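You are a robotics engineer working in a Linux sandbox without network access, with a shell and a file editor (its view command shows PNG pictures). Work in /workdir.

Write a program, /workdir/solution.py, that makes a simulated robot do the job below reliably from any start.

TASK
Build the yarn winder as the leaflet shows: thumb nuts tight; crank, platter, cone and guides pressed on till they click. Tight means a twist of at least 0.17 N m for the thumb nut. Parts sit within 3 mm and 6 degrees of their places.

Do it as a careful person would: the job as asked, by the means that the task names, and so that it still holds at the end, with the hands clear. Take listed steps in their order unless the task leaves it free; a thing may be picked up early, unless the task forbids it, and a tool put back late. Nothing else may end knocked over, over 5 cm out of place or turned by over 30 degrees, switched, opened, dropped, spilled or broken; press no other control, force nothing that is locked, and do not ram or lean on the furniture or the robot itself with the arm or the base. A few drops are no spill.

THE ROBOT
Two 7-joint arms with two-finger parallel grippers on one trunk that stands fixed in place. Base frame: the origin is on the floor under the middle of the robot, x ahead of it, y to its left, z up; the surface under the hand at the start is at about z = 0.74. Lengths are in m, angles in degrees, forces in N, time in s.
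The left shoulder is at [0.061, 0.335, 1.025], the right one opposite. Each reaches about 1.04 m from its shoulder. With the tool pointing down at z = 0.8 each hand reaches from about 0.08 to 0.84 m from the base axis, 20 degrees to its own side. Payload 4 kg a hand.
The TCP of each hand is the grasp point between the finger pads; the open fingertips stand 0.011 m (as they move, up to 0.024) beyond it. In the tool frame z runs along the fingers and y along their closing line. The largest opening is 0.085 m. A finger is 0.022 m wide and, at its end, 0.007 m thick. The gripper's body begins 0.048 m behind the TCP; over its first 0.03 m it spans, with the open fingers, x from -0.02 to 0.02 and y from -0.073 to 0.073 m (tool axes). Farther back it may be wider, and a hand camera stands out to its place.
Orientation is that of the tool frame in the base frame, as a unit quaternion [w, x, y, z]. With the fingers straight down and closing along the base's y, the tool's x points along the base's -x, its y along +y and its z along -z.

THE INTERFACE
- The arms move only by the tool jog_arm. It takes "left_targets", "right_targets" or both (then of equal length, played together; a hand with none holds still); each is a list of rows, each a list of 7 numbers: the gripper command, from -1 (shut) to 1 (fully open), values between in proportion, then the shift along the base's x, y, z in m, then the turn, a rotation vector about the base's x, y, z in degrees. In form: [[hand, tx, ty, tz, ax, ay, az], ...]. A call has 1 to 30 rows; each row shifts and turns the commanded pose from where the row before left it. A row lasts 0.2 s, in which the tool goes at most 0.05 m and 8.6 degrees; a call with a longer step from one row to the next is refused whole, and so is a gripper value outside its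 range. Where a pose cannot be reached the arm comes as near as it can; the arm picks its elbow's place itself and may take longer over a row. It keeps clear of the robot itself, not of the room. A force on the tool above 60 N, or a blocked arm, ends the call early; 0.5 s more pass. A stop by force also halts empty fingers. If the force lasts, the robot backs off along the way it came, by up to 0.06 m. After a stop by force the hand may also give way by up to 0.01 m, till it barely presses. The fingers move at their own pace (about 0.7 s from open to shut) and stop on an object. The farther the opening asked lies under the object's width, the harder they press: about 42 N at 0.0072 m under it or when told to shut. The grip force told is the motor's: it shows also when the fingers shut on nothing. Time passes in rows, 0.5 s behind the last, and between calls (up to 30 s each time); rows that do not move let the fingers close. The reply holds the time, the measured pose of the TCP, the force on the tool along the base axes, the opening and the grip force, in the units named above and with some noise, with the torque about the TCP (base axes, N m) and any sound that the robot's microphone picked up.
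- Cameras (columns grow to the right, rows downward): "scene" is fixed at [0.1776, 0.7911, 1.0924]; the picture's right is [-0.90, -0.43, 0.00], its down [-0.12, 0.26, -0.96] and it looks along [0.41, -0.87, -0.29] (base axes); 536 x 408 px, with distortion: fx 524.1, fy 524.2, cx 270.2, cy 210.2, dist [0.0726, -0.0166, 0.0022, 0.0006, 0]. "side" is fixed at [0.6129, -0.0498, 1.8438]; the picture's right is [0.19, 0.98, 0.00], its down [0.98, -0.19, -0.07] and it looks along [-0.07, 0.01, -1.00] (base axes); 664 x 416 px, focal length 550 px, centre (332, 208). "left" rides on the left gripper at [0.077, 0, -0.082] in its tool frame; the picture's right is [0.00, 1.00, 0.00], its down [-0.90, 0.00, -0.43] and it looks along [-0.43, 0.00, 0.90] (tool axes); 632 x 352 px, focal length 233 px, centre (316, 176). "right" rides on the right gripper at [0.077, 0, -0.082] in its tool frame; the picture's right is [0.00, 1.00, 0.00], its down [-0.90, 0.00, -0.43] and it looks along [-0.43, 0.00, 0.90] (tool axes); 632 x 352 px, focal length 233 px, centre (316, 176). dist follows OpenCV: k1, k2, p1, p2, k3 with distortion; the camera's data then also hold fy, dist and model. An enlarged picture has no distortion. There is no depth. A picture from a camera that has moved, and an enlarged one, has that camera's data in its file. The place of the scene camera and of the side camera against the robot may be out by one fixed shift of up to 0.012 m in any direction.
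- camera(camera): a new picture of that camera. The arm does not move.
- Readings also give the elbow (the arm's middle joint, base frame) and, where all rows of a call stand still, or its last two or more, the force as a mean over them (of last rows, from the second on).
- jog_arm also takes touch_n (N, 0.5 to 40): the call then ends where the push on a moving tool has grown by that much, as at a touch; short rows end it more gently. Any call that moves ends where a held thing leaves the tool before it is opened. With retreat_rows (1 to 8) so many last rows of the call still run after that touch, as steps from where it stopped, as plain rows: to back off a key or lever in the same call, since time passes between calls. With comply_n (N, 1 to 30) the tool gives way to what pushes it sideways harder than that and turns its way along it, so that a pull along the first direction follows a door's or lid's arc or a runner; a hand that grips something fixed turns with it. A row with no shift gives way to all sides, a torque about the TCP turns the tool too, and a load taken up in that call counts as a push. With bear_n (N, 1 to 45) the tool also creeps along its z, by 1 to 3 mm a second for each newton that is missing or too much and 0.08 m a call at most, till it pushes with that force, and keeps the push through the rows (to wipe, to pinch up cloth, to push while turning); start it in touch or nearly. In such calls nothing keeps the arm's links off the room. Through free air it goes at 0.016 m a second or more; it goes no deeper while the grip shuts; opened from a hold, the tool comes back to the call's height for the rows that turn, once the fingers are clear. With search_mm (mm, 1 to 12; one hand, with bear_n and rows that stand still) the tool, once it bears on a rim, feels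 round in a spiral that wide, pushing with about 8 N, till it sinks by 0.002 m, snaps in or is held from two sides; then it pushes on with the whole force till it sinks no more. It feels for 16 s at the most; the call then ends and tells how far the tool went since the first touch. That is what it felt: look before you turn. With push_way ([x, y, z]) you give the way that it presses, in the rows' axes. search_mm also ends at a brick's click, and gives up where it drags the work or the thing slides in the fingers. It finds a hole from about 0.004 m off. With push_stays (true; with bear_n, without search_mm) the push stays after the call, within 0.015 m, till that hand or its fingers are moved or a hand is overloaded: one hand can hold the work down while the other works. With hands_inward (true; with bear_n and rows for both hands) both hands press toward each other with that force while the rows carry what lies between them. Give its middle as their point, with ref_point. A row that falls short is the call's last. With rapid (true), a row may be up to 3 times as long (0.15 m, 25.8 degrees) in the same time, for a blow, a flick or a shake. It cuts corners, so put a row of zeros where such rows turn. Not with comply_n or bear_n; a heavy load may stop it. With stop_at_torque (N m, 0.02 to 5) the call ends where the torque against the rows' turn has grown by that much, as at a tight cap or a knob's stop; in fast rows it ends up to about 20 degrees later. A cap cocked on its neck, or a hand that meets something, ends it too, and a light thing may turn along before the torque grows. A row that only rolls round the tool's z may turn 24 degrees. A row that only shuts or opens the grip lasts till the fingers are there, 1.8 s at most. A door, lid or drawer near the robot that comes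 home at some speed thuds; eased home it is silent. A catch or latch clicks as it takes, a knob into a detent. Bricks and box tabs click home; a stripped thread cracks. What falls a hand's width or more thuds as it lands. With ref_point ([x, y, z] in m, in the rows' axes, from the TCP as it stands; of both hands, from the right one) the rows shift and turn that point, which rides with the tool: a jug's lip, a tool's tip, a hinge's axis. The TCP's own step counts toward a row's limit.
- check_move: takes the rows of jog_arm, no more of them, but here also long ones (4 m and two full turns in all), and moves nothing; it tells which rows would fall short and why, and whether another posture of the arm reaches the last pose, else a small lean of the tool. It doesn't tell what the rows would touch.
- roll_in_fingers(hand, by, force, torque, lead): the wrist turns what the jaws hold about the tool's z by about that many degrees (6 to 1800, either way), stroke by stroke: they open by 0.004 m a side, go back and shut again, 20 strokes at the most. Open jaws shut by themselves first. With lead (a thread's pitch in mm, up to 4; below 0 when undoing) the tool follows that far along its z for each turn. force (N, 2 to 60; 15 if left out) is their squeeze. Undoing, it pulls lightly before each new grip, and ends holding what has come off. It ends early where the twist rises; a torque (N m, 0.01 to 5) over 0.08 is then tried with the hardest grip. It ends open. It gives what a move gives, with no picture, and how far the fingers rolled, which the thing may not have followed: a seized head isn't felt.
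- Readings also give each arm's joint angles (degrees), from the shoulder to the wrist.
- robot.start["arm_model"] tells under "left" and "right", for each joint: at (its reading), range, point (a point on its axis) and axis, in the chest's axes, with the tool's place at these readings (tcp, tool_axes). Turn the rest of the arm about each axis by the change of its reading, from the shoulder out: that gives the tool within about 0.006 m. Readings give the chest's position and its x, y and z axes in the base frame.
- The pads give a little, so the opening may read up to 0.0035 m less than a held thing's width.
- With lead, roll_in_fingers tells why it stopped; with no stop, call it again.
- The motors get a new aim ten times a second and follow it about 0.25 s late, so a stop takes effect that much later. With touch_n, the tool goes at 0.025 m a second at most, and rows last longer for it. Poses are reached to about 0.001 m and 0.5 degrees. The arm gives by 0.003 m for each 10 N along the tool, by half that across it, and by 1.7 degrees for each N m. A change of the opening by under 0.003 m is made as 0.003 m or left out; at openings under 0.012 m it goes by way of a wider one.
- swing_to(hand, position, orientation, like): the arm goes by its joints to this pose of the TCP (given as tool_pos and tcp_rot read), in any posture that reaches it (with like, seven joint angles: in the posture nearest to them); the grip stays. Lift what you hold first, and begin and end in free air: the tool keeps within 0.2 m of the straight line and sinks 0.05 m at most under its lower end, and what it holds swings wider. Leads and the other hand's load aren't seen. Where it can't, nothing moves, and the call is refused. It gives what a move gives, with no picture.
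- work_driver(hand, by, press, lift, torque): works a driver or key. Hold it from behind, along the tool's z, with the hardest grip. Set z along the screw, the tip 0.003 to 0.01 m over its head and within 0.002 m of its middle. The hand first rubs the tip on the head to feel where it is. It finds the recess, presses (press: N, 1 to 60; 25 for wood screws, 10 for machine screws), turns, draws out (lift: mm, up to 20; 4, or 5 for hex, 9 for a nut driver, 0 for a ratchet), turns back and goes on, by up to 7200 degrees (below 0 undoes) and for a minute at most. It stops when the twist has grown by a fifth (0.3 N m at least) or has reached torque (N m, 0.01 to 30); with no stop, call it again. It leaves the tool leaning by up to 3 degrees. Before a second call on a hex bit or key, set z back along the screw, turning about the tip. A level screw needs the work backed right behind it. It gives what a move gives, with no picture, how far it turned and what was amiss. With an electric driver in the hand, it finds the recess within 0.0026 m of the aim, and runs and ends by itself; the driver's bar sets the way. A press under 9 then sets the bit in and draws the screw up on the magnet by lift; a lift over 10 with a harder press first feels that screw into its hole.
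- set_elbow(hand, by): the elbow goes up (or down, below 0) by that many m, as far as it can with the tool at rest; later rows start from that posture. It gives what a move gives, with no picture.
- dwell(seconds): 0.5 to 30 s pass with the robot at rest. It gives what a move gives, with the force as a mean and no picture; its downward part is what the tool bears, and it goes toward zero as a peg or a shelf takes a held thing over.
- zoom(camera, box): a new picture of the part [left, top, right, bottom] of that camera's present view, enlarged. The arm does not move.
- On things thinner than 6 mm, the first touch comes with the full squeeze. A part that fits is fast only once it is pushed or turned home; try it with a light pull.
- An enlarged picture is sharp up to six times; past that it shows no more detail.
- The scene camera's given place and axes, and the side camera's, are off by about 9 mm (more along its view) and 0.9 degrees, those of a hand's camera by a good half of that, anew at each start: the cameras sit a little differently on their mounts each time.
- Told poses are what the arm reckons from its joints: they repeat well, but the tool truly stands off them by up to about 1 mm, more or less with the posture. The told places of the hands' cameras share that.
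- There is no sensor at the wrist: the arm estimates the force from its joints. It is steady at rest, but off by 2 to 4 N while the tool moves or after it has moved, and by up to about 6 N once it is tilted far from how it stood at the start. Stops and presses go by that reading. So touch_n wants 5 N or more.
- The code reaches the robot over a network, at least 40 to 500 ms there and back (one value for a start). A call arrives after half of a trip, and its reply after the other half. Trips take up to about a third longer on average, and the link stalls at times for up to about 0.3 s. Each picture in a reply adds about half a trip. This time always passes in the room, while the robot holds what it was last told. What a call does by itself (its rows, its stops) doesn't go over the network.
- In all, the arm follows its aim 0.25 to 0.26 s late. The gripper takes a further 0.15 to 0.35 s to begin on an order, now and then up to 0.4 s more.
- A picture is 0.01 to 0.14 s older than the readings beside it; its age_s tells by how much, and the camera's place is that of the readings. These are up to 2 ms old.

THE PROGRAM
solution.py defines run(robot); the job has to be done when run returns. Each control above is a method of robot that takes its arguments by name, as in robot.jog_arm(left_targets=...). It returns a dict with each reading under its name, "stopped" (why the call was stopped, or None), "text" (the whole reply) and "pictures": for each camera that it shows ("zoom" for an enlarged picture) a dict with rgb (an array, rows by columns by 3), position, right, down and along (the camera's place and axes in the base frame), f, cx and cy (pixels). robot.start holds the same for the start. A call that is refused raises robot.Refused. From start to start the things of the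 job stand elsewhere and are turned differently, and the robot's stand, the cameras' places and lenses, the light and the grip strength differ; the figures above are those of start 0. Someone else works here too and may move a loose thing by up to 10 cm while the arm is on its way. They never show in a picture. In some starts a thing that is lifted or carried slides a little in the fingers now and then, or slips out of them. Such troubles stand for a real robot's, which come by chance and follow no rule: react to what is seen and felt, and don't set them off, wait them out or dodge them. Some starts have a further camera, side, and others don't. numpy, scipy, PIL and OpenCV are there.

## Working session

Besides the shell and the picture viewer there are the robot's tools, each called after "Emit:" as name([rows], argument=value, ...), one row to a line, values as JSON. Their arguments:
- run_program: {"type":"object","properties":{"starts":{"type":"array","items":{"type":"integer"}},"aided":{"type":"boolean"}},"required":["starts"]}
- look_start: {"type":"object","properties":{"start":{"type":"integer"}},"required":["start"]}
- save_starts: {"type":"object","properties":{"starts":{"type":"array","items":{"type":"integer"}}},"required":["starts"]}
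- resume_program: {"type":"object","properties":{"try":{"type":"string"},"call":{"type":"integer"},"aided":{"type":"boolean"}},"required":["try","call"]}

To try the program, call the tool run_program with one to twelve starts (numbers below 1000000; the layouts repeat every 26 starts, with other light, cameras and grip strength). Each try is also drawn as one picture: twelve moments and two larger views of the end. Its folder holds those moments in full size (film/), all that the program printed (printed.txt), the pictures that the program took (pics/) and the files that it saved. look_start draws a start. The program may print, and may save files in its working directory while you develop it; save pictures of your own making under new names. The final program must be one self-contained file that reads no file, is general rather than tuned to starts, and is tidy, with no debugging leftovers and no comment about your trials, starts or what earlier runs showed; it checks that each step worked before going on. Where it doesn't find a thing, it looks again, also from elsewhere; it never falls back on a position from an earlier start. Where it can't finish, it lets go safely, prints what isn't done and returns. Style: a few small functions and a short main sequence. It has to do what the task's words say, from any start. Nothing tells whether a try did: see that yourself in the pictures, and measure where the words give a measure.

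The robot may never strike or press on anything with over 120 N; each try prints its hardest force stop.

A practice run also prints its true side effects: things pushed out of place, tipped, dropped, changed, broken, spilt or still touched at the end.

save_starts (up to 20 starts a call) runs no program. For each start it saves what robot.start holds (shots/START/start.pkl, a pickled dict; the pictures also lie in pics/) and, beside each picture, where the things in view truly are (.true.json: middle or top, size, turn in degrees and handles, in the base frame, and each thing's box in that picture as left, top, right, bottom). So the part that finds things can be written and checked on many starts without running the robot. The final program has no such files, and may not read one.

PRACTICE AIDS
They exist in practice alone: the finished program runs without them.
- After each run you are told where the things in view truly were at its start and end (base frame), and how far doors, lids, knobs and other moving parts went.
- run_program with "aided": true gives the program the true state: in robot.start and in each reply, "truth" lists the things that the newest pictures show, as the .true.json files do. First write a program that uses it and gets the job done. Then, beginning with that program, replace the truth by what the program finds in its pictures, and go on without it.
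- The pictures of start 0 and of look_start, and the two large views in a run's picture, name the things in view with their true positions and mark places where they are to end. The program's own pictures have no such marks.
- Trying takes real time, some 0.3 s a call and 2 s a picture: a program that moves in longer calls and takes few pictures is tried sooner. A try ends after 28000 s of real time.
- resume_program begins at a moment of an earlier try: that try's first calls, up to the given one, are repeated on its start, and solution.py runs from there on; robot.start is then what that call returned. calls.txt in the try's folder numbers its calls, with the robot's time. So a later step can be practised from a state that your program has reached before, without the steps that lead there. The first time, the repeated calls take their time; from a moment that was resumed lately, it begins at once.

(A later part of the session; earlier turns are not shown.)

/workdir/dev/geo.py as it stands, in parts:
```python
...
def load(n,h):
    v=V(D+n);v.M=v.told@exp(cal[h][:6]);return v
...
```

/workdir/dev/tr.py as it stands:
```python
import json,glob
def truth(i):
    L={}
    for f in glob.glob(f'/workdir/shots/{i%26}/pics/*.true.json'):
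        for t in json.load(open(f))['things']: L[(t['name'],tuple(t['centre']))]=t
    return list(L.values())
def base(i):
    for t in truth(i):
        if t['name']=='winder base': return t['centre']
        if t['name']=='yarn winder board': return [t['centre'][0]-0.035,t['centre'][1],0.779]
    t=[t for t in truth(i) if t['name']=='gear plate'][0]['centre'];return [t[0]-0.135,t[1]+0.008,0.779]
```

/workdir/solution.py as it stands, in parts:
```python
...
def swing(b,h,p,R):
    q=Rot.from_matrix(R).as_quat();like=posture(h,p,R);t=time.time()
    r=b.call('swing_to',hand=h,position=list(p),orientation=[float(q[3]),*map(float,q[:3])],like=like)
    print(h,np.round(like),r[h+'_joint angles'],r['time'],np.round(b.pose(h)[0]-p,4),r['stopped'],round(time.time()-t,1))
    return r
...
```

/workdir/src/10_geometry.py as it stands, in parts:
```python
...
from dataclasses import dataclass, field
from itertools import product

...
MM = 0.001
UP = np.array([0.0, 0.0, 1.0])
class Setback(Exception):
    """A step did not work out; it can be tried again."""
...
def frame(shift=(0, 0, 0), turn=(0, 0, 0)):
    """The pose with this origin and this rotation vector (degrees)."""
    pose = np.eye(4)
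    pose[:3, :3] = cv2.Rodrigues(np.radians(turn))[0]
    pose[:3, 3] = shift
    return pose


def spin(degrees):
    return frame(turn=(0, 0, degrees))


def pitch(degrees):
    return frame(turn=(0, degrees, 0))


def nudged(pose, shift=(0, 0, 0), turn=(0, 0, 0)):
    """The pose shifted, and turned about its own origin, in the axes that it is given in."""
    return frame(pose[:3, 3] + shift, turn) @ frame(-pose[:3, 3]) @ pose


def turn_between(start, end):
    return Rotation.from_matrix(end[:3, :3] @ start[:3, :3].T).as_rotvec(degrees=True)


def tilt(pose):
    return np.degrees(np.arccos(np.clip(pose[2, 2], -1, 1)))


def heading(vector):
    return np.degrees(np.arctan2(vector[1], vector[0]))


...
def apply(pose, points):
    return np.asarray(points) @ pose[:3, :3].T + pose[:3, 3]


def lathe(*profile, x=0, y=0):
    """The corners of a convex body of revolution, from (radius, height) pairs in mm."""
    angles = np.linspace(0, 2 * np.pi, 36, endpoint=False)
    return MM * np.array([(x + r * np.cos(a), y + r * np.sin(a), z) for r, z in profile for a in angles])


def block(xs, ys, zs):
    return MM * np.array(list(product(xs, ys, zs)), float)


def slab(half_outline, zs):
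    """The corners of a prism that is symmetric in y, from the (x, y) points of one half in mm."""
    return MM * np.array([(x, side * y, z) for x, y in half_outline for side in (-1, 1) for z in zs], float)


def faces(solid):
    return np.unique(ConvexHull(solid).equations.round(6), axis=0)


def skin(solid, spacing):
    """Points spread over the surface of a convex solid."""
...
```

View /tmp/a.png

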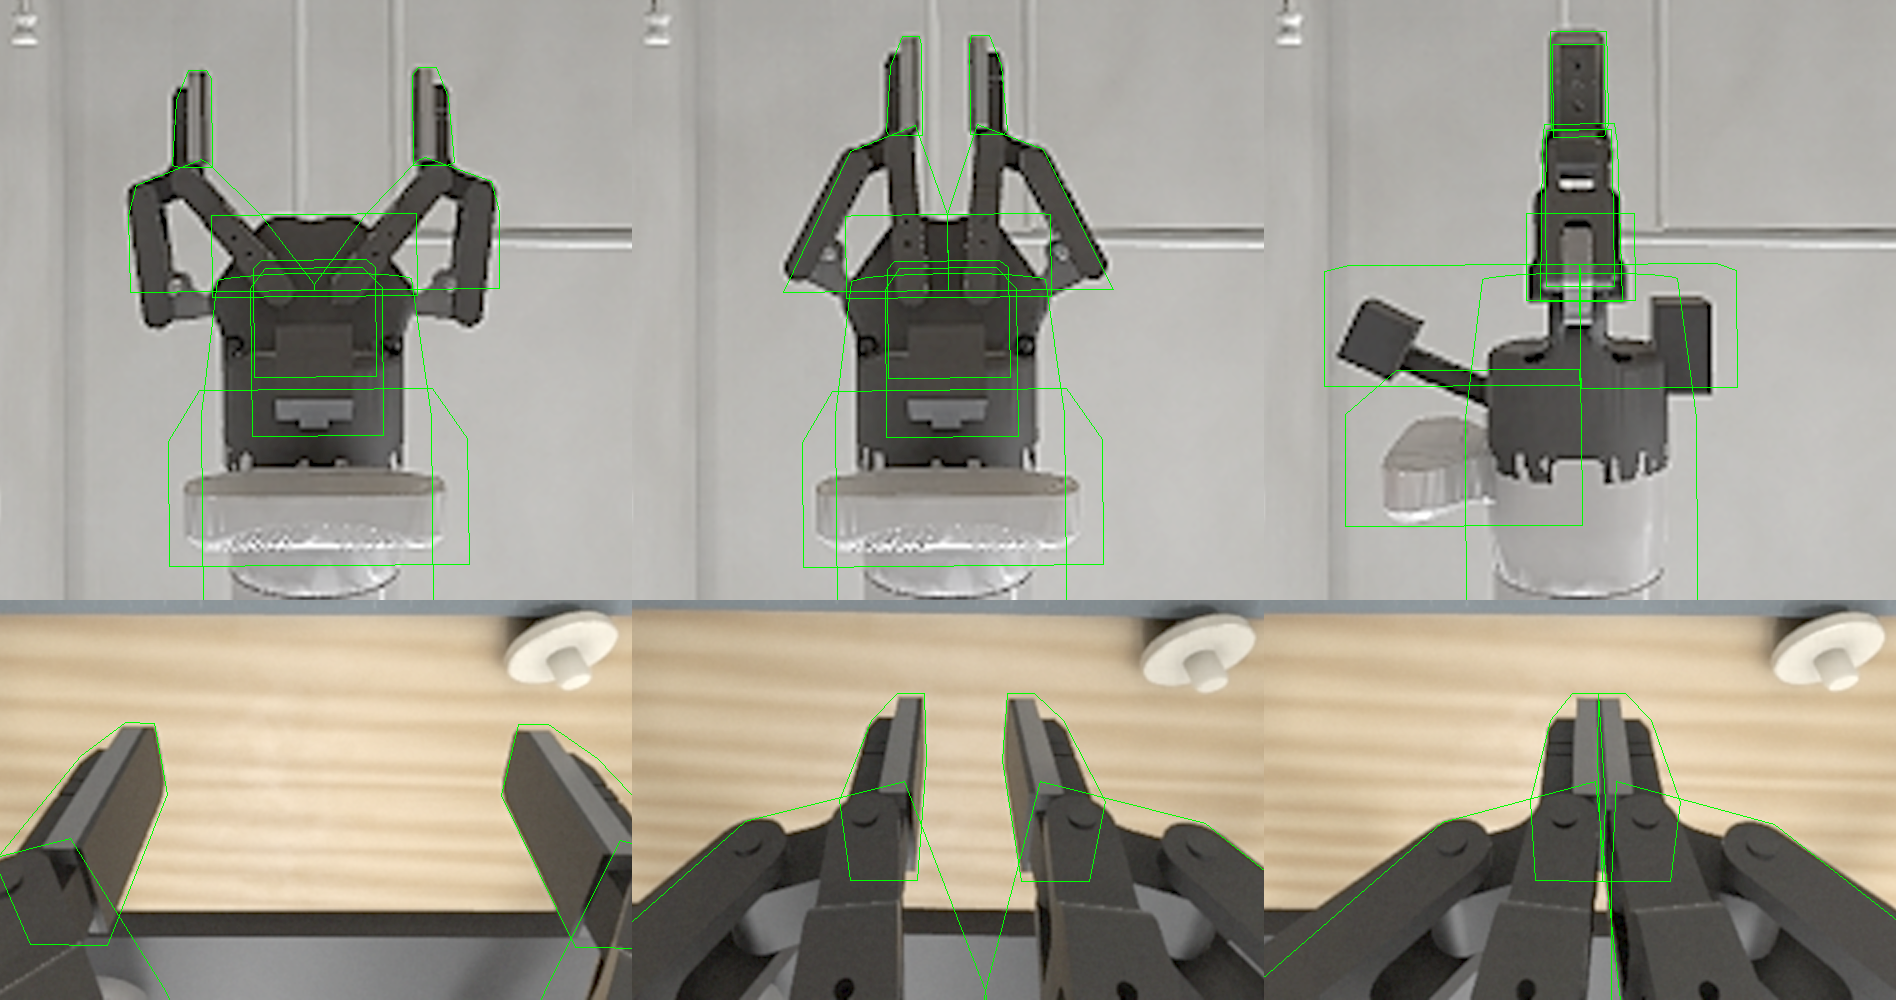

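```bash
cd /workdir/src; cat > 20_kit.py <<'E'
# ---------------------------------------------------------------- the kit

# Colours as ranges of hue (degrees), saturation and value, after white balance on the board.
BOARD_RGB = np.array([100.0, 110.0, 116.0])
RED = (-14, 14, 0.40, 1, 15, 999)
BLUE = (207, 232, 0.42, 1, 15, 999)
YELLOW = (44, 62, 0.58, 1, 30, 999)
BRASS = (36, 52, 0.60, 1, 25, 999)
PINK = (-42, -14, 0.35, 1, 25, 999)
CREAM = (-180, 360, 0, 0.20, 140, 999)
STEEL = (-180, 360, 0, 0.13, 105, 999)
BLACK = (-180, 360, 0, 0.35, 0, 76)
BEECH = (18, 34, 0.45, 1, 50, 999)


@dataclass
class Grip:
    """Where a part is pinched: along an upright line between two heights (mm, in the part's axes)."""
    width: float
    heights: tuple
    at: tuple = (0, 0)
    spins: tuple = None  # directions in which the hand may stand; None is all round


@dataclass
class Part:
    """A part's drawing and seat, and where it was last seen."""
    name: str
    colours: list
    body: list
    grips: list = ()
    seat: np.ndarray = None  # its final pose, from the middle of the base's top
    lead_in: float = 0  # how far above its seat it meets its pin or hole
    rests: list = field(default_factory=lambda: [np.eye(4)])  # the ways in which it can lie
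    teeth: int = 0
    detail: list = None  # a finer drawing than the body, where there is one
    holes: list = ()
    round: bool = True
    pose: np.ndarray = None
    seated: bool = False

    def __post_init__(self):
        self.detail = self.detail or self.body
        self.corners = np.vstack(self.body)
        self.middle = (self.corners.min(0) + self.corners.max(0)) / 2
        self.radius = norm(self.corners - self.middle, axis=1).max()
        self.faces = [faces(solid) for solid in self.body]
        self.skin = np.vstack([skin(solid, 8 * MM) for solid in self.body])


def gear(name, colour, teeth, y, rests, shaft=True):
    """A gear of module 3 with a hub and, on two of them, a shaft."""
    r = 1.5 * teeth
    tooth = slab([(r - 3.4, 2.5), (r, 1.85), (r + 2.6, 0.7)], (0, 10))
    top = [lathe((10.2, 0), (10.2, 19.6))] + [lathe((7, 0), (7, 49), (6, 50))] * shaft
    rim = [lathe((r - 3.3, 0), (r - 3.3, 10))] + [apply(spin(360 * k / teeth), tooth) for k in range(teeth)]
    grips = [Grip(14, (22, 49))] if shaft else [Grip(20, (11, 19.5)), Grip(2 * r + 4, (0, 10))]
    return Part(name, [colour], [lathe((r + 2, 0), (r + 2, 10))] + top, grips, frame(MM * np.array([0, y, 2])), 18 * MM,
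                [pitch(a) for a in rests], teeth, rim + top, [] if shaft else [lathe((3.2, 20))])


def thumb_nut(name, y):
    return Part(name, [BRASS], [lathe((12.2, 0), (12.2, 13))], [Grip(24.4, (0.5, 12.5))],
                frame(MM * np.array([0, y, 28])), 14 * MM, [pitch(0), pitch(90)], holes=[lathe((3, 13))])


def yarn_guide(name, x):
    head = [lathe((5.2, 97), (8.2, 102), (8.2, 105), (6.5, 107)), lathe((6, 86), (8.2, 88.5), (8.2, 91.5), (5.2, 97))]
    return Part(name, [CREAM], head + [lathe((4, 0), (4, 86))], [Grip(16.4, (88, 105))],
                frame(MM * np.array([x, 122, -12])), 12 * MM, [pitch(0), pitch(87.5)])


def base():
    """The base, drawn as its top face with the guides' holes."""
    return Part("base", [CREAM], [block((-59.8, 59.8), (-139.8, 139.8), (-1, -0.8))],
                holes=[lathe((4.6, -0.5), x=x, y=122) for x in (-36, 36)], round=False)


def kit():
    """The parts in the order of the leaflet."""
    plate_holes = [lathe((r, 6), y=y) for y, r in ((-96, 3.6), (-42, 7.7), (55, 7.7), (96, 3.6))]
    crank = [lathe((4.5, 19), (9.7, 35), (9.3, 47), (6.5, 50), x=46), lathe((11.8, 0), (11.8, 12.5)),
             slab([(-12, 7), (-10.5, 10.5), (-6, 12), (50, 8.5), (54, 7), (55, 4)], (12.5, 19))]
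    platter = [lathe((30, 13.5), (30, 19.6), (29, 20.6)), lathe((9, 20), (9, 36), (8, 38)), lathe((12, 0), (12, 14))]
    cone = [lathe((19, 0), (19, 17.7)), lathe((18.2, 17.7), (13.5, 81.6)), lathe((13.5, 81.6), (15.5, 85.6), (13.1, 90))]
    return [
        gear("idler gear", YELLOW, 14, -2.5, (0, 180, 144), shaft=False),
        gear("small gear", RED, 12, 37, (0, 110, 180)),
        gear("large gear", BLUE, 24, -60, (0, 129)),
        Part("gear plate", [STEEL], [block((-20, 20), (-110, 110), (0, 6))],
             [Grip(40, (0, 6), (0, y), (90, 270)) for y in (6, -18, 30)], frame(MM * np.array([0, -18, 22])), 30 * MM,
             holes=plate_holes, round=False),
        thumb_nut("left thumb nut", 78),
        thumb_nut("right thumb nut", -114),
        Part("crank", [BEECH, BLACK], crank, [Grip(23.6, (2, 18), spins=(0, 180)), Grip(19.2, (33, 48), (46, 0))],
             frame(MM * np.array([0, -60, 40]), (0, 0, -90)), 12 * MM,
             [frame(turn=(side * 90, 0, 0)) for side in (-1, 1)] + [pitch(16)], round=False),
        Part("platter", [CREAM], platter, [Grip(18, (21.5, 36))], frame(MM * np.array([0, 37, 40])), 12 * MM,
             [pitch(a) for a in (0, 37, 141)]),
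        Part("winding cone", [PINK], cone, [Grip(31, (52, 87))], frame(MM * np.array([0, 37, 60.6])), 17.4 * MM,
             [pitch(a) for a in (0, 93, 180)]),
        yarn_guide("far yarn guide", 36),
        yarn_guide("near yarn guide", -36),
    ]


# What stands round the base, from the middle of its top.
TABLE_Z, BOARD_Z = -26 * MM, -16 * MM
BOARD = block((-115, 185), (-430, 430), (-60, -16))
FIXTURES = [
    BOARD,
    block((-330, 400), (-900, 600), (-90, -26)),  # table
    block((-60, 60), (-140, 140), (-20, 0)),  # base
    MM * np.array([(x, y, z) for x, z in ((182, -26), (372, 242), (400, 242), (400, -26)) for y in (-250, 250)]),  # leaflet
    block((-115, 55), (-605, -505), (-30, -4)),  # tray
    block((-28, -6), (-340, -330), (-20, -3)),  # the crank's rest
    *[block((113, 157), (y - 5, y + 5), (-20, -4)) for y in (-78, 62)],  # the plate's rests
    *[lathe((12, -20), (12, 0), x=95, y=y) for y in (-375, 375)],  # the guides' holders
    *[lathe((4, -5), (4, 20), y=y) for y in (-60, -2.5, 37)],  # pins
    *[lathe((r, -5), (r, z), y=y) for y in (-114, 78) for r, z in ((7, 22), (3, 42))],  # studs
]

E
cat > 30_vision.py <<'E'
# ---------------------------------------------------------------- seeing

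class View:
    """A picture from a hand's camera, placed and balanced with what is known of that camera."""

    def __init__(self, picture, hand, opening):
        self.picture, self.hand, self.opening = picture, hand, opening
        self.told = camera_pose(picture)
        self.pose = self.told @ hand.mount
        self.tool = self.told @ inv(hand.camera)
        self.f, self.centre = picture["f"], np.array([picture["cx"], picture["cy"]]) - 0.5
        self.rgb = cv2.GaussianBlur(picture["rgb"] * hand.gain.astype(np.float32), (0, 0), 0.7)
        self.hsv = cv2.cvtColor(self.rgb, cv2.COLOR_RGB2HSV)
        self.size = np.array(self.rgb.shape[1::-1])
        self.fingers = self.silhouette(fingers(opening), self.tool)
        self.fingers = cv2.dilate(self.fingers, np.ones((int(self.f / 100) * 2 + 1,) * 2))
        self.masks = {}

    def renewed(self):
        return View(self.picture, self.hand, self.opening)

    def project(self, points):
        local = apply(inv(self.pose), points)
        return self.f * local[..., :2] / np.maximum(local[..., 2:], 0.01) + self.centre

    def at_height(self, pixel, z):
        ray = self.pose[:3, :3] @ np.append((pixel - self.centre) / self.f, 1)
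        return self.pose[:3, 3] + ray * (z - self.pose[2, 3]) / ray[2]

    def scale(self, point):
        """Pixels a metre at this point."""
        return self.f / max(apply(inv(self.pose), point)[2], 0.01)

    def shows(self, pixels):
        """Which pixels are inside the picture and not behind the fingers."""
        inside = ((pixels > 3) & (pixels < self.size - 4)).all(-1)
        return inside & (read(self.fingers, pixels) == 0)

    def silhouette(self, solids, pose):
        image = np.zeros(self.size[::-1], np.uint8)
        for solid in solids:
            pixels = np.clip(self.project(apply(pose, solid)), -1e4, 1e4)
            cv2.fillConvexPoly(image, cv2.convexHull(np.round(16 * pixels).astype(np.int32)), 1, shift=4)
        return image

    def mask(self, *colours):
        if colours not in self.masks:
            h, s, v = cv2.split(self.hsv)
            found = [((h - h0) % 360 <= h1 - h0) & (s >= s0) & (s <= s1) & (v >= v0) & (v <= v1)
                     for h0, h1, s0, s1, v0, v1 in colours]
            self.masks[colours] = (np.any(found, 0) & (self.fingers == 0)).astype(np.float32)
        return self.masks[colours]


def camera_pose(picture):
    axes = np.column_stack([picture[axis] for axis in ("right", "down", "along")])
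    return frame(picture["position"], Rotation.from_matrix(axes).as_rotvec(degrees=True))


def read(image, pixels):
    columns, rows = np.moveaxis(np.round(np.clip(pixels, 0, np.array(image.shape[1::-1]) - 1)).astype(int), -1, 0)
    return image[rows, columns]


def rim(view, solid):
    """Points round a convex solid's silhouette, and the outward normals there in the picture."""
    pixels = view.project(solid)
    first = cv2.convexHull(pixels.astype(np.float32), returnPoints=False)[:, 0]
    second = np.roll(first, -1)
    sides = pixels[second] - pixels[first]
    lengths = norm(sides, axis=1) + 1e-9
    ends = np.cumsum(lengths)
    along = np.linspace(0, ends[-1], int(np.clip(ends[-1] / 3, 8, 300)), endpoint=False)
    k = np.searchsorted(ends, along, side="right")
    share = ((ends[k] - along) / lengths[k])[:, None]
    return share * solid[first[k]] + (1 - share) * solid[second[k]], sides[k, ::-1] * (1, -1) / lengths[k, None]


def outline(view, part, pose, fine=True):
    """The visible points of a part's outline and holes, with normals that point out of its material."""
    solids = part.detail if fine else part.body
    points, normals = map(np.vstack, zip(*[rim(view, apply(pose, solid)) for solid in solids]))
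    outer = read(view.silhouette(solids, pose), view.project(points) + 1.6 * normals) == 0
    points, normals = points[outer], normals[outer]
    if fine and apply(inv(pose), view.pose[:3, 3])[2] > 0.04:
        for hole in part.holes:
            hole_points, hole_normals = rim(view, apply(pose, hole))
            points, normals = np.vstack([points, hole_points]), np.vstack([normals, -hole_normals])
    shown = view.shows(view.project(points))
    return points[shown], normals[shown]


def edges(view, part, points, normals, reach):
    """The pixel within reach (m) of each outline point where the part's edge is, and how clear that edge is."""
    reach = max(reach * view.scale(points.mean(0)), 1.5)
    step = max(reach / 10, 0.5)
    n, pad = int(reach / step), 4
    offsets = step * np.arange(-n - pad, n + pad + 1)
    pixels = view.project(points)
    x, y = np.float32(pixels[:, None] + normals[:, None] * offsets[:, None]).transpose(2, 0, 1)
    colour, own = (cv2.remap(image, x, y, cv2.INTER_LINEAR, borderMode=cv2.BORDER_REPLICATE)
                   for image in (view.rgb, view.mask(*part.colours)))
    change = norm(np.gradient(colour, axis=1), axis=2) * 2
    span = np.arange(pad, pad + 2 * n + 1)
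    ending = np.mean([own[:, span - k] - own[:, span + k] for k in range(1, pad + 1)], 0)
    clarity = change[:, span] / (change[:, span] + 25) * (0.3 + np.clip(ending, -0.2, 0.7))
    best = np.argmax(clarity * np.exp(-0.5 * (offsets[span] / reach) ** 2), 1)
    index = np.arange(len(best))
    before, peak, after = (change[index, span[best] + k] for k in (-1, 0, 1))
    shift = offsets[span[best]] + step * np.clip(0.5 * (after - before) / np.maximum(2 * peak - before - after, 1e-3), -1, 1)
    found = pixels + normals * shift[:, None]
    return found, np.minimum(clarity[index, best] / 0.25, 1) * view.shows(found)


def refine(part, pose, views, reaches=(3, 2, 1.5, 1, 1), slack=(20, 30), fine=True):
    """Move a pose till the part's outline lies on the edges in the views. Slack is its doubt in mm and degrees."""
    guess, middle = pose, frame(part.middle)
    doubt = np.concatenate([np.broadcast_to(slack[0], 3) * MM, np.radians(np.broadcast_to(slack[1], 3))])
    for reach in MM * np.array(reaches):
        centred = pose @ middle
        rows = [np.diag(1 / doubt)]
        wanted = [np.concatenate([(guess @ middle - centred)[:3, 3], np.radians(turn_between(pose, guess))]) / doubt]
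        for view in views:
            points, normals = outline(view, part, pose, fine)
            if len(points) < 8:
                continue
            found, weights = edges(view, part, points, normals, reach)
            pixels, scale = view.project(points), view.scale(centred[:3, 3])
            miss = ((found - pixels) * normals).sum(1)
            slope = np.column_stack([normals, -((pixels - view.centre) * normals).sum(1) / view.f]) @ view.pose[:3, :3].T
            slope *= view.f / apply(inv(view.pose), points)[:, 2:]
            weights = np.sqrt(weights / (1 + (miss / max(reach * scale / 3, 0.6)) ** 2)) / 2
            rows.append(np.hstack([slope, np.cross(points - centred[:3, 3], slope)]) * weights[:, None])
            wanted.append(miss * weights)
        change = np.linalg.lstsq(np.vstack(rows), np.concatenate(wanted), rcond=None)[0]
        pose = nudged(centred, change[:3], np.degrees(change[3:])) @ inv(middle)
    return pose


def agreement(part, pose, views, fine=True):
    """The share of the part's visible outline that the views bear out; 0 if they hardly show it."""
    hits = []
    for view in views:
        points, normals = outline(view, part, pose, fine)
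        if len(points) >= 8:
            found, weights = edges(view, part, points, normals, 1.5 * MM)
            near = norm(found - view.project(points), axis=1) < max(0.6 * MM * view.scale(points.mean(0)), 1.1)
            hits.extend(weights * near)
    return np.sum(hits) / max(len(hits), 30)

E
cat > 40_hand.py <<'E'
# ---------------------------------------------------------------- the arms

DOWN = pitch(180)
FULL_OPENING = 85
UPPER_ARM, FOREARM, WRIST_TO_TCP = 0.4208, 0.3143, 0.309


def fingertip(opening):
    """How far the fingertips stand beyond the TCP (mm); they swing back as they open."""
    return np.sqrt(57 ** 2 - (opening / 2 - 5.5) ** 2) - 33


def fingers(opening):
    """The pads and links of both fingers, in the tool's axes."""
    y, z = opening / 2, fingertip(opening)
    pad = [(y, z), (y + 7, z), (y + 13, z - 8), (y + 14, z - 38), (y, z - 38)]
    link = [(y, z - 37), (y + 28, z - 46), (y + 32, z - 56), (62 + y / 5, -80), (min(y, 14), -80), (min(y, 18), -58)]
    return [MM * np.array([(x, side * y, z) for x in (-width, width) for y, z in shape])
            for width, shape in ((11, pad), (15, link)) for side in (-1, 1)]


@cache
def hand_skin(opening):
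    """Points on the fingers, the palm, the cameras and the wrist."""
    body = [block((-20, 20), (-35, 35), (-100, -48)), block((-53, 0), (-20, 20), (-120, -78)),
            block((50, 97), (-14, 14), (-115, -80)), block((0, 75), (-46, 46), (-165, -135))]
    wrist = lathe((39, -95), (47, -350))
    solids = zip(fingers(opening) + body + [wrist], [5, 5] + [10] * 6 + [20])
    return np.vstack([skin(solid, spacing * MM) for solid, spacing in solids])


class Hand:
    """One arm with its gripper and camera."""

    def __init__(self, robot, name):
        self.robot, self.name, self.reading = robot, name, robot.start
        self.side = 1 if name == "left" else -1
        self.shoulder = np.array([0.06, 0.33 * self.side, 1.025])
        self.camera = inv(self.pose) @ camera_pose(robot.start["pictures"][name])
        self.mount, self.gain = np.eye(4), np.ones(3)  # what calibration adds to the camera's told data
        self.grip = 1.0

    def __getitem__(self, key):
        return self.reading[f"{self.name}_{key}"]

    @property
    def pose(self):
        return frame(self["tool_pos"], Rotation.from_quat(np.roll(self["tcp_rot"], -1)).as_rotvec(degrees=True))

    @property
    def opening(self):
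        return self["opening"] / MM

    def call(self, control, **arguments):
        try:
            self.reading = getattr(self.robot, control)(**arguments)
        except self.robot.Refused as refusal:
            raise Setback(f"{control} was refused: {refusal}") from None
        return self.reading["stopped"]

    def wrist(self, pose):
        return pose[:3, 3] - WRIST_TO_TCP * pose[:3, 2] - self.shoulder

    def posture(self, pose):
        """The joint angles with the elbow straight up, as signed for the right arm's first and the left arm's last."""
        wrist = self.wrist(pose)
        bend = np.arccos(np.clip((wrist @ wrist - UPPER_ARM ** 2 - FOREARM ** 2) / (2 * UPPER_ARM * FOREARM), -1, 1))
        raised = np.arccos(wrist[2] / norm(wrist)) - np.arctan2(FOREARM * np.sin(bend), UPPER_ARM + FOREARM * np.cos(bend))
        rest = inv(spin(heading(wrist)) @ pitch(np.degrees(raised + bend))) @ pose @ spin(180)
        return np.array([heading(wrist), np.degrees(raised), 0, np.degrees(bend),
                         heading(rest[:, 2]), tilt(rest), heading(rest[2] * (-1, 1, 1, 1))])

    def strain(self, pose):
        """0 for an easy posture, more toward the joints' limits, infinite beyond them."""
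        _, _, _, bend, twist, flex, roll = self.posture(pose)
        excess = np.array([(45 - bend) / 31, (bend - 120) / 20, (abs(twist) - 70) / 70,
                           (30 - flex) / 20, (flex - 97) / 15, (abs(roll) - 125) / 32])
        return np.inf if excess.max() > 1 else np.sum(np.maximum(excess, 0) ** 2)

    def swing(self, goal):
        """Go by the joints to a pose in free air, which also brings the elbow back up."""
        like = self.posture(goal) * (-self.side, 1, 1, 1, self.side, 1, self.side)
        orientation = np.roll(Rotation.from_matrix(goal[:3, :3]).as_quat(), 1)
        if self.call("swing_to", hand=self.name, position=goal[:3, 3].tolist(), orientation=orientation.tolist(),
                     like=like.tolist()):
            raise Setback(f"the {self.name} arm was stopped: {self.reading['stopped']}")

    def jog(self, *path, stride=0.045, pause=0, **options):
        """Move along straight lines through the poses. Returns why the arm stopped early, if it did."""
        rows = []
        for start, end in zip((self.pose,) + path, path):
            shift, turn = (end - start)[:3, 3], turn_between(start, end)
            count = int(max(norm(shift) / stride, norm(turn) / 8.4)) + 1
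            rows += [[self.grip, *(shift / count).tolist(), *(turn / count).tolist()]] * count
        rows += [[self.grip] + [0.0] * 6] * pause
        for k in range(0, len(rows), 30):
            if self.call("jog_arm", **{f"{self.name}_targets": rows[k:k + 30]}, **options):
                break
        return self.reading["stopped"]

    def settle(self, goal):
        """Take out what is left of the way to a pose."""
        for _ in range(4):
            if norm((goal - self.pose)[:3, 3]) < 0.35 * MM and norm(turn_between(self.pose, goal)) < 0.2:
                return
            if self.jog(goal, stride=0.02, pause=1):
                raise Setback(f"the {self.name} arm was stopped: {self.reading['stopped']}")

    def open_to(self, opening):
        self.grip = float(np.clip(2 * opening / FULL_OPENING - 1, -1, 1))
        self.jog(pause=2)

    def view(self, point=None, radius=None):
        """A picture; with a point, enlarged so that it shows that radius round it."""
        if point is None:
            return View(self.robot.camera(camera=self.name)["pictures"][self.name], self, self.opening)
        wide = self.robot.start["pictures"][self.name]
        size = np.array(wide["rgb"].shape[1::-1])
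        x, y, z = apply(inv(self.pose @ self.camera @ self.mount), point)
        centre = wide["f"] * np.array([x, y]) / z + (wide["cx"], wide["cy"])
        half = size / 2 * np.clip(2 * wide["f"] * radius * norm([x, y, z]) / z ** 2 / size[1], 0.2, 1)
        corner = np.clip(centre - half, 0, size - 2 * half)
        box = np.round([*corner, *(corner + 2 * half)]).astype(int).tolist()
        return View(self.robot.zoom(camera=self.name, box=box)["pictures"]["zoom"], self, self.opening)

    def aimed(self, point, distance, roll, lean):
        """The pose from which the camera sees a point clear of the fingers. Lean is away from the shoulder."""
        pose = spin(heading(point - self.shoulder)) @ pitch(-lean) @ spin(roll) @ DOWN
        return frame(point - apply(pose @ self.camera, distance * np.array([0, -0.17, 0.985]))) @ pose

E
sed -i 's/^from itertools import product/from functools import cache\nfrom itertools import product/' 10_geometry.py
cat > 50_calib.py <<'E'
# ---------------------------------------------------------------- calibration

BASE_TOP = 0.766  # first guess; the cameras measure it


def spot_base(view, winder):
    """The base's pose from a bright oblong with a dark surround in a plan of the picture, or None."""
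    cell, size = 4 * MM, 260
    plan_pose = frame(view.at_height(view.centre, BASE_TOP)) @ frame(cell * np.array([-size / 2, -size / 2, 0]))
    cells = np.dstack([*np.indices((size, size)), np.zeros((size, size))])
    plan = read(view.rgb.min(2), view.project(apply(plan_pose, cell * cells))).astype(np.float32)
    across = cell * (cells[:80, :80] - (39.5, 39.5, 0))
    found = []
    for angle in range(-90, 90, 3):
        beyond = (np.abs(apply(spin(-angle), across))[..., :2] - (0.06, 0.14)).max(2)
        inner, border = beyond < 0, (beyond >= 0) & (beyond < 0.015)
        contrast = cv2.filter2D(plan, -1, np.float32(inner / inner.sum() - border / border.sum()))
        i, j = np.unravel_index(contrast.argmax(), contrast.shape)
        found.append((contrast.max(), angle, plan_pose @ frame(cell * np.array([i - 0.5, j - 0.5, 0])) @ spin(angle)))
    pose = max(found, key=lambda item: item[:2])[2]
    balance(view.hand, [view], pose)
    view = view.renewed()
    pose = refine(winder, pose, [view], (8, 6, 4, 3, 2, 2))
    holes = np.array([hole.mean(0) for hole in winder.holes])
    pose = min(pose, pose @ spin(180), key=lambda p: read(view.rgb, view.project(apply(p, holes))).sum())
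    return frame(pose[:3, 3]) @ spin(heading(pose[:, 0])) if agreement(winder, pose, [view]) > 0.6 else None


def balance(hand, views, base_pose):
    """Set a camera's white balance by the board beside the base."""
    grid = np.array(list(product(np.linspace(-0.1, 0.1, 21), np.linspace(0.16, 0.3, 8), [BOARD_Z])))
    points = apply(base_pose, np.vstack([grid, grid * (1, -1, 1)]))
    colours = np.vstack([read(v.picture["rgb"], v.project(points))[v.shows(v.project(points))] for v in views])
    if len(colours) > 20:
        hand.gain = BOARD_RGB / np.maximum(np.median(colours, 0), 1)


def calibrate(hand, views, winder, pose):
    """Find how the camera sits on its mount, and the base's pose, from views of the base from several sides."""
    balance(hand, views, pose)
    for reach in (8, 5, 3, 2, 1.5):
        views, seen = [view.renewed() for view in views], []
        for view in views:
            own = refine(winder, pose, [view], (14, 10, 6, 3), (10, 2)) if reach > 5 else pose
            points, normals = outline(view, winder, own)
            if len(points) >= 8:
                seen.append((view, apply(inv(own), points), normals, *edges(view, winder, points, normals, reach * MM)))

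        def corrected(x):
            return hand.mount @ frame(x[:3] * MM, x[3:6]), nudged(pose, x[6:9] * MM, x[9] * UP)

        def misses(x):
            mount, base_pose = corrected(x)
            rows = [0.02 * x]
            for view, points, normals, found, weights in seen:
                view.pose = view.told @ mount
                rows.append(((view.project(apply(base_pose, points)) - found) * normals).sum(1) * weights)
            return np.concatenate(rows)

        hand.mount, pose = corrected(least_squares(misses, np.zeros(10), loss="soft_l1", f_scale=0.3).x)
    return pose

E
cat > /workdir/dev/build.sh <<'E'
#!/bin/bash
# build.sh [extra files...]
cd /workdir; cat src/*.py "$@" > solution.py; python3 -m py_compile solution.py; wc -l solution.py
E
chmod +x /workdir/dev/build.sh
cat > /workdir/dev/collect.py <<'E'

import pickle, time
def run(robot):
    hands=[Hand(robot,n) for n in ('left','right')]
    w=base();out={'start':robot.start}
    park=lambda h:h.swing(frame((0.4,0.45*h.side,1.05))@spin(heading(np.array([0.34,0.12*h.side]))+90)@DOWN)
    park(hands[1]);h=hands[0]
    h.swing(h.aimed(np.array([0.6,0,0.766]),0.42,120,25));v=h.view();out['first']=v.picture
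    t=time.time();pose=spot_base(v,w);print(pose[:3,3],heading(pose[:,0]),time.time()-t)
    for h in hands:
        vs=[]
        for d,roll,lean in ((0.24,40,20),(0.32,110,20),(0.24,180,35),(0.32,250,20),(0.24,315,40)):
            g=h.aimed(pose[:3,3],d,roll,lean);print(np.round(g[:3,3],3),np.round(h.posture(g)),h.strain(g))
            h.swing(g);h.call('dwell',seconds=0.5);vs.append(h.view())
        out[h.name+'cal']=[v.picture for v in vs]
        t=time.time();pose=calibrate(h,vs,w,pose)
        print(h.name,'base',np.round(pose[:3,3],4),np.round(heading(pose[:,0]),2),'mount',np.round(h.mount[:3,3]*1e3,1),np.round(turn_between(np.eye(4),h.mount),2),h.gain,[round(agreement(w,pose,[v.renewed()]),2) for v in vs],time.time()-t)
        vs=[]
        for y,roll in ((0.36,270),(0.30,180),(0.36,90),(0.1,180)):
            g=h.aimed(apply(pose,[0.04,y*h.side,-0.016]),0.36,roll,15);print(np.round(g[:3,3],3),np.round(h.posture(g)),h.strain(g))
            h.swing(g);vs.append(h.view())
        out[h.name+'sur']=[v.picture for v in vs]
        park(h)
    pickle.dump(out,open('views.pkl','wb'))
E
cd /workdir; dev/build.sh dev/collect.py; cat > /tmp/t.py <<'E'
import sys;sys.path.insert(0,'/workdir');sys.path.insert(0,'/workdir/dev')
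from solution import *
import tr
class R: pass
t=time.time();k=kit();print(time.time()-t,[len(p.skin) for p in k],len(hand_skin(30)))
for i in range(26):
    R.start=pickle.load(open(f'/workdir/shots/{i}/start.pkl','rb'))
    h=Hand(R,'left');v=View(R.start['pictures']['left'],h,85);p=spot_base(v,base())
    print(i,None if p is None else (np.round(p[:3,3]-tr.base(i)+[0,0,0.013],4),round(heading(p[:,0]),1)))
E
python3 /tmp/t.py
```

```text
585 solution.py
0.33574724197387695 [136, 188, 316, 298, 56, 56, 142, 248, 320, 98, 98] 1494
0 (array([-0.0075,  0.0051, -0.0021]), np.float64(-0.5))
1 (array([-0.0018, -0.0075, -0.0075]), np.float64(-0.2))
2 (array([-0.002 , -0.0022,  0.0002]), np.float64(-0.4))
3 (array([ 0.0035, -0.0045, -0.0052]), np.float64(-0.4))
4 (array([-0.0012, -0.0107,  0.0013]), np.float64(-0.4))
5 (array([ 0.0061,  0.0081, -0.0069]), np.float64(0.1))
6 (array([-0.0037,  0.0037,  0.0023]), np.float64(0.2))
7 (array([-0.0017, -0.0019,  0.004 ]), np.float64(-0.1))
8 (array([-0.003 , -0.0096,  0.0045]), np.float64(0.0))
9 (array([0.0063, 0.0005, 0.0023]), np.float64(-0.0))
10 (array([-0.0008, -0.0091,  0.0081]), np.float64(-0.7))
11 (array([-0.0075, -0.0051,  0.0052]), np.float64(-0.1))
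12 None
13 (array([ 0.0013, -0.0007, -0.0095]), np.float64(0.3))
14 (array([ 0.0027, -0.0018,  0.0075]), np.float64(1.0))
15 None
16 (array([-0.0039, -0.0013,  0.0078]), np.float64(-0.2))
17 (array([-0.0114, -0.0036,  0.0112]), np.float64(-0.6))
18 (array([ 0.0114,  0.0115, -0.0057]), np.float64(-0.2))
19 (array([-0.0062, -0.0026, -0.0011]), np.float64(0.2))
20 (array([ 0.0005, -0.001 , -0.0002]), np.float64(0.7))
21 (array([ 0.0015,  0.0084, -0.0034]), np.float64(0.6))
22 (array([ 0.0055,  0.0014, -0.0004]), np.float64(-0.1))
23 (array([ 0.0051, -0.0071, -0.0043]), np.float64(-0.3))
24 (array([-0.0053,  0.0023,  0.0041]), np.float64(-0.5))
25 (array([0.0004, 0.0009, 0.0005]), np.float64(-0.5))
```

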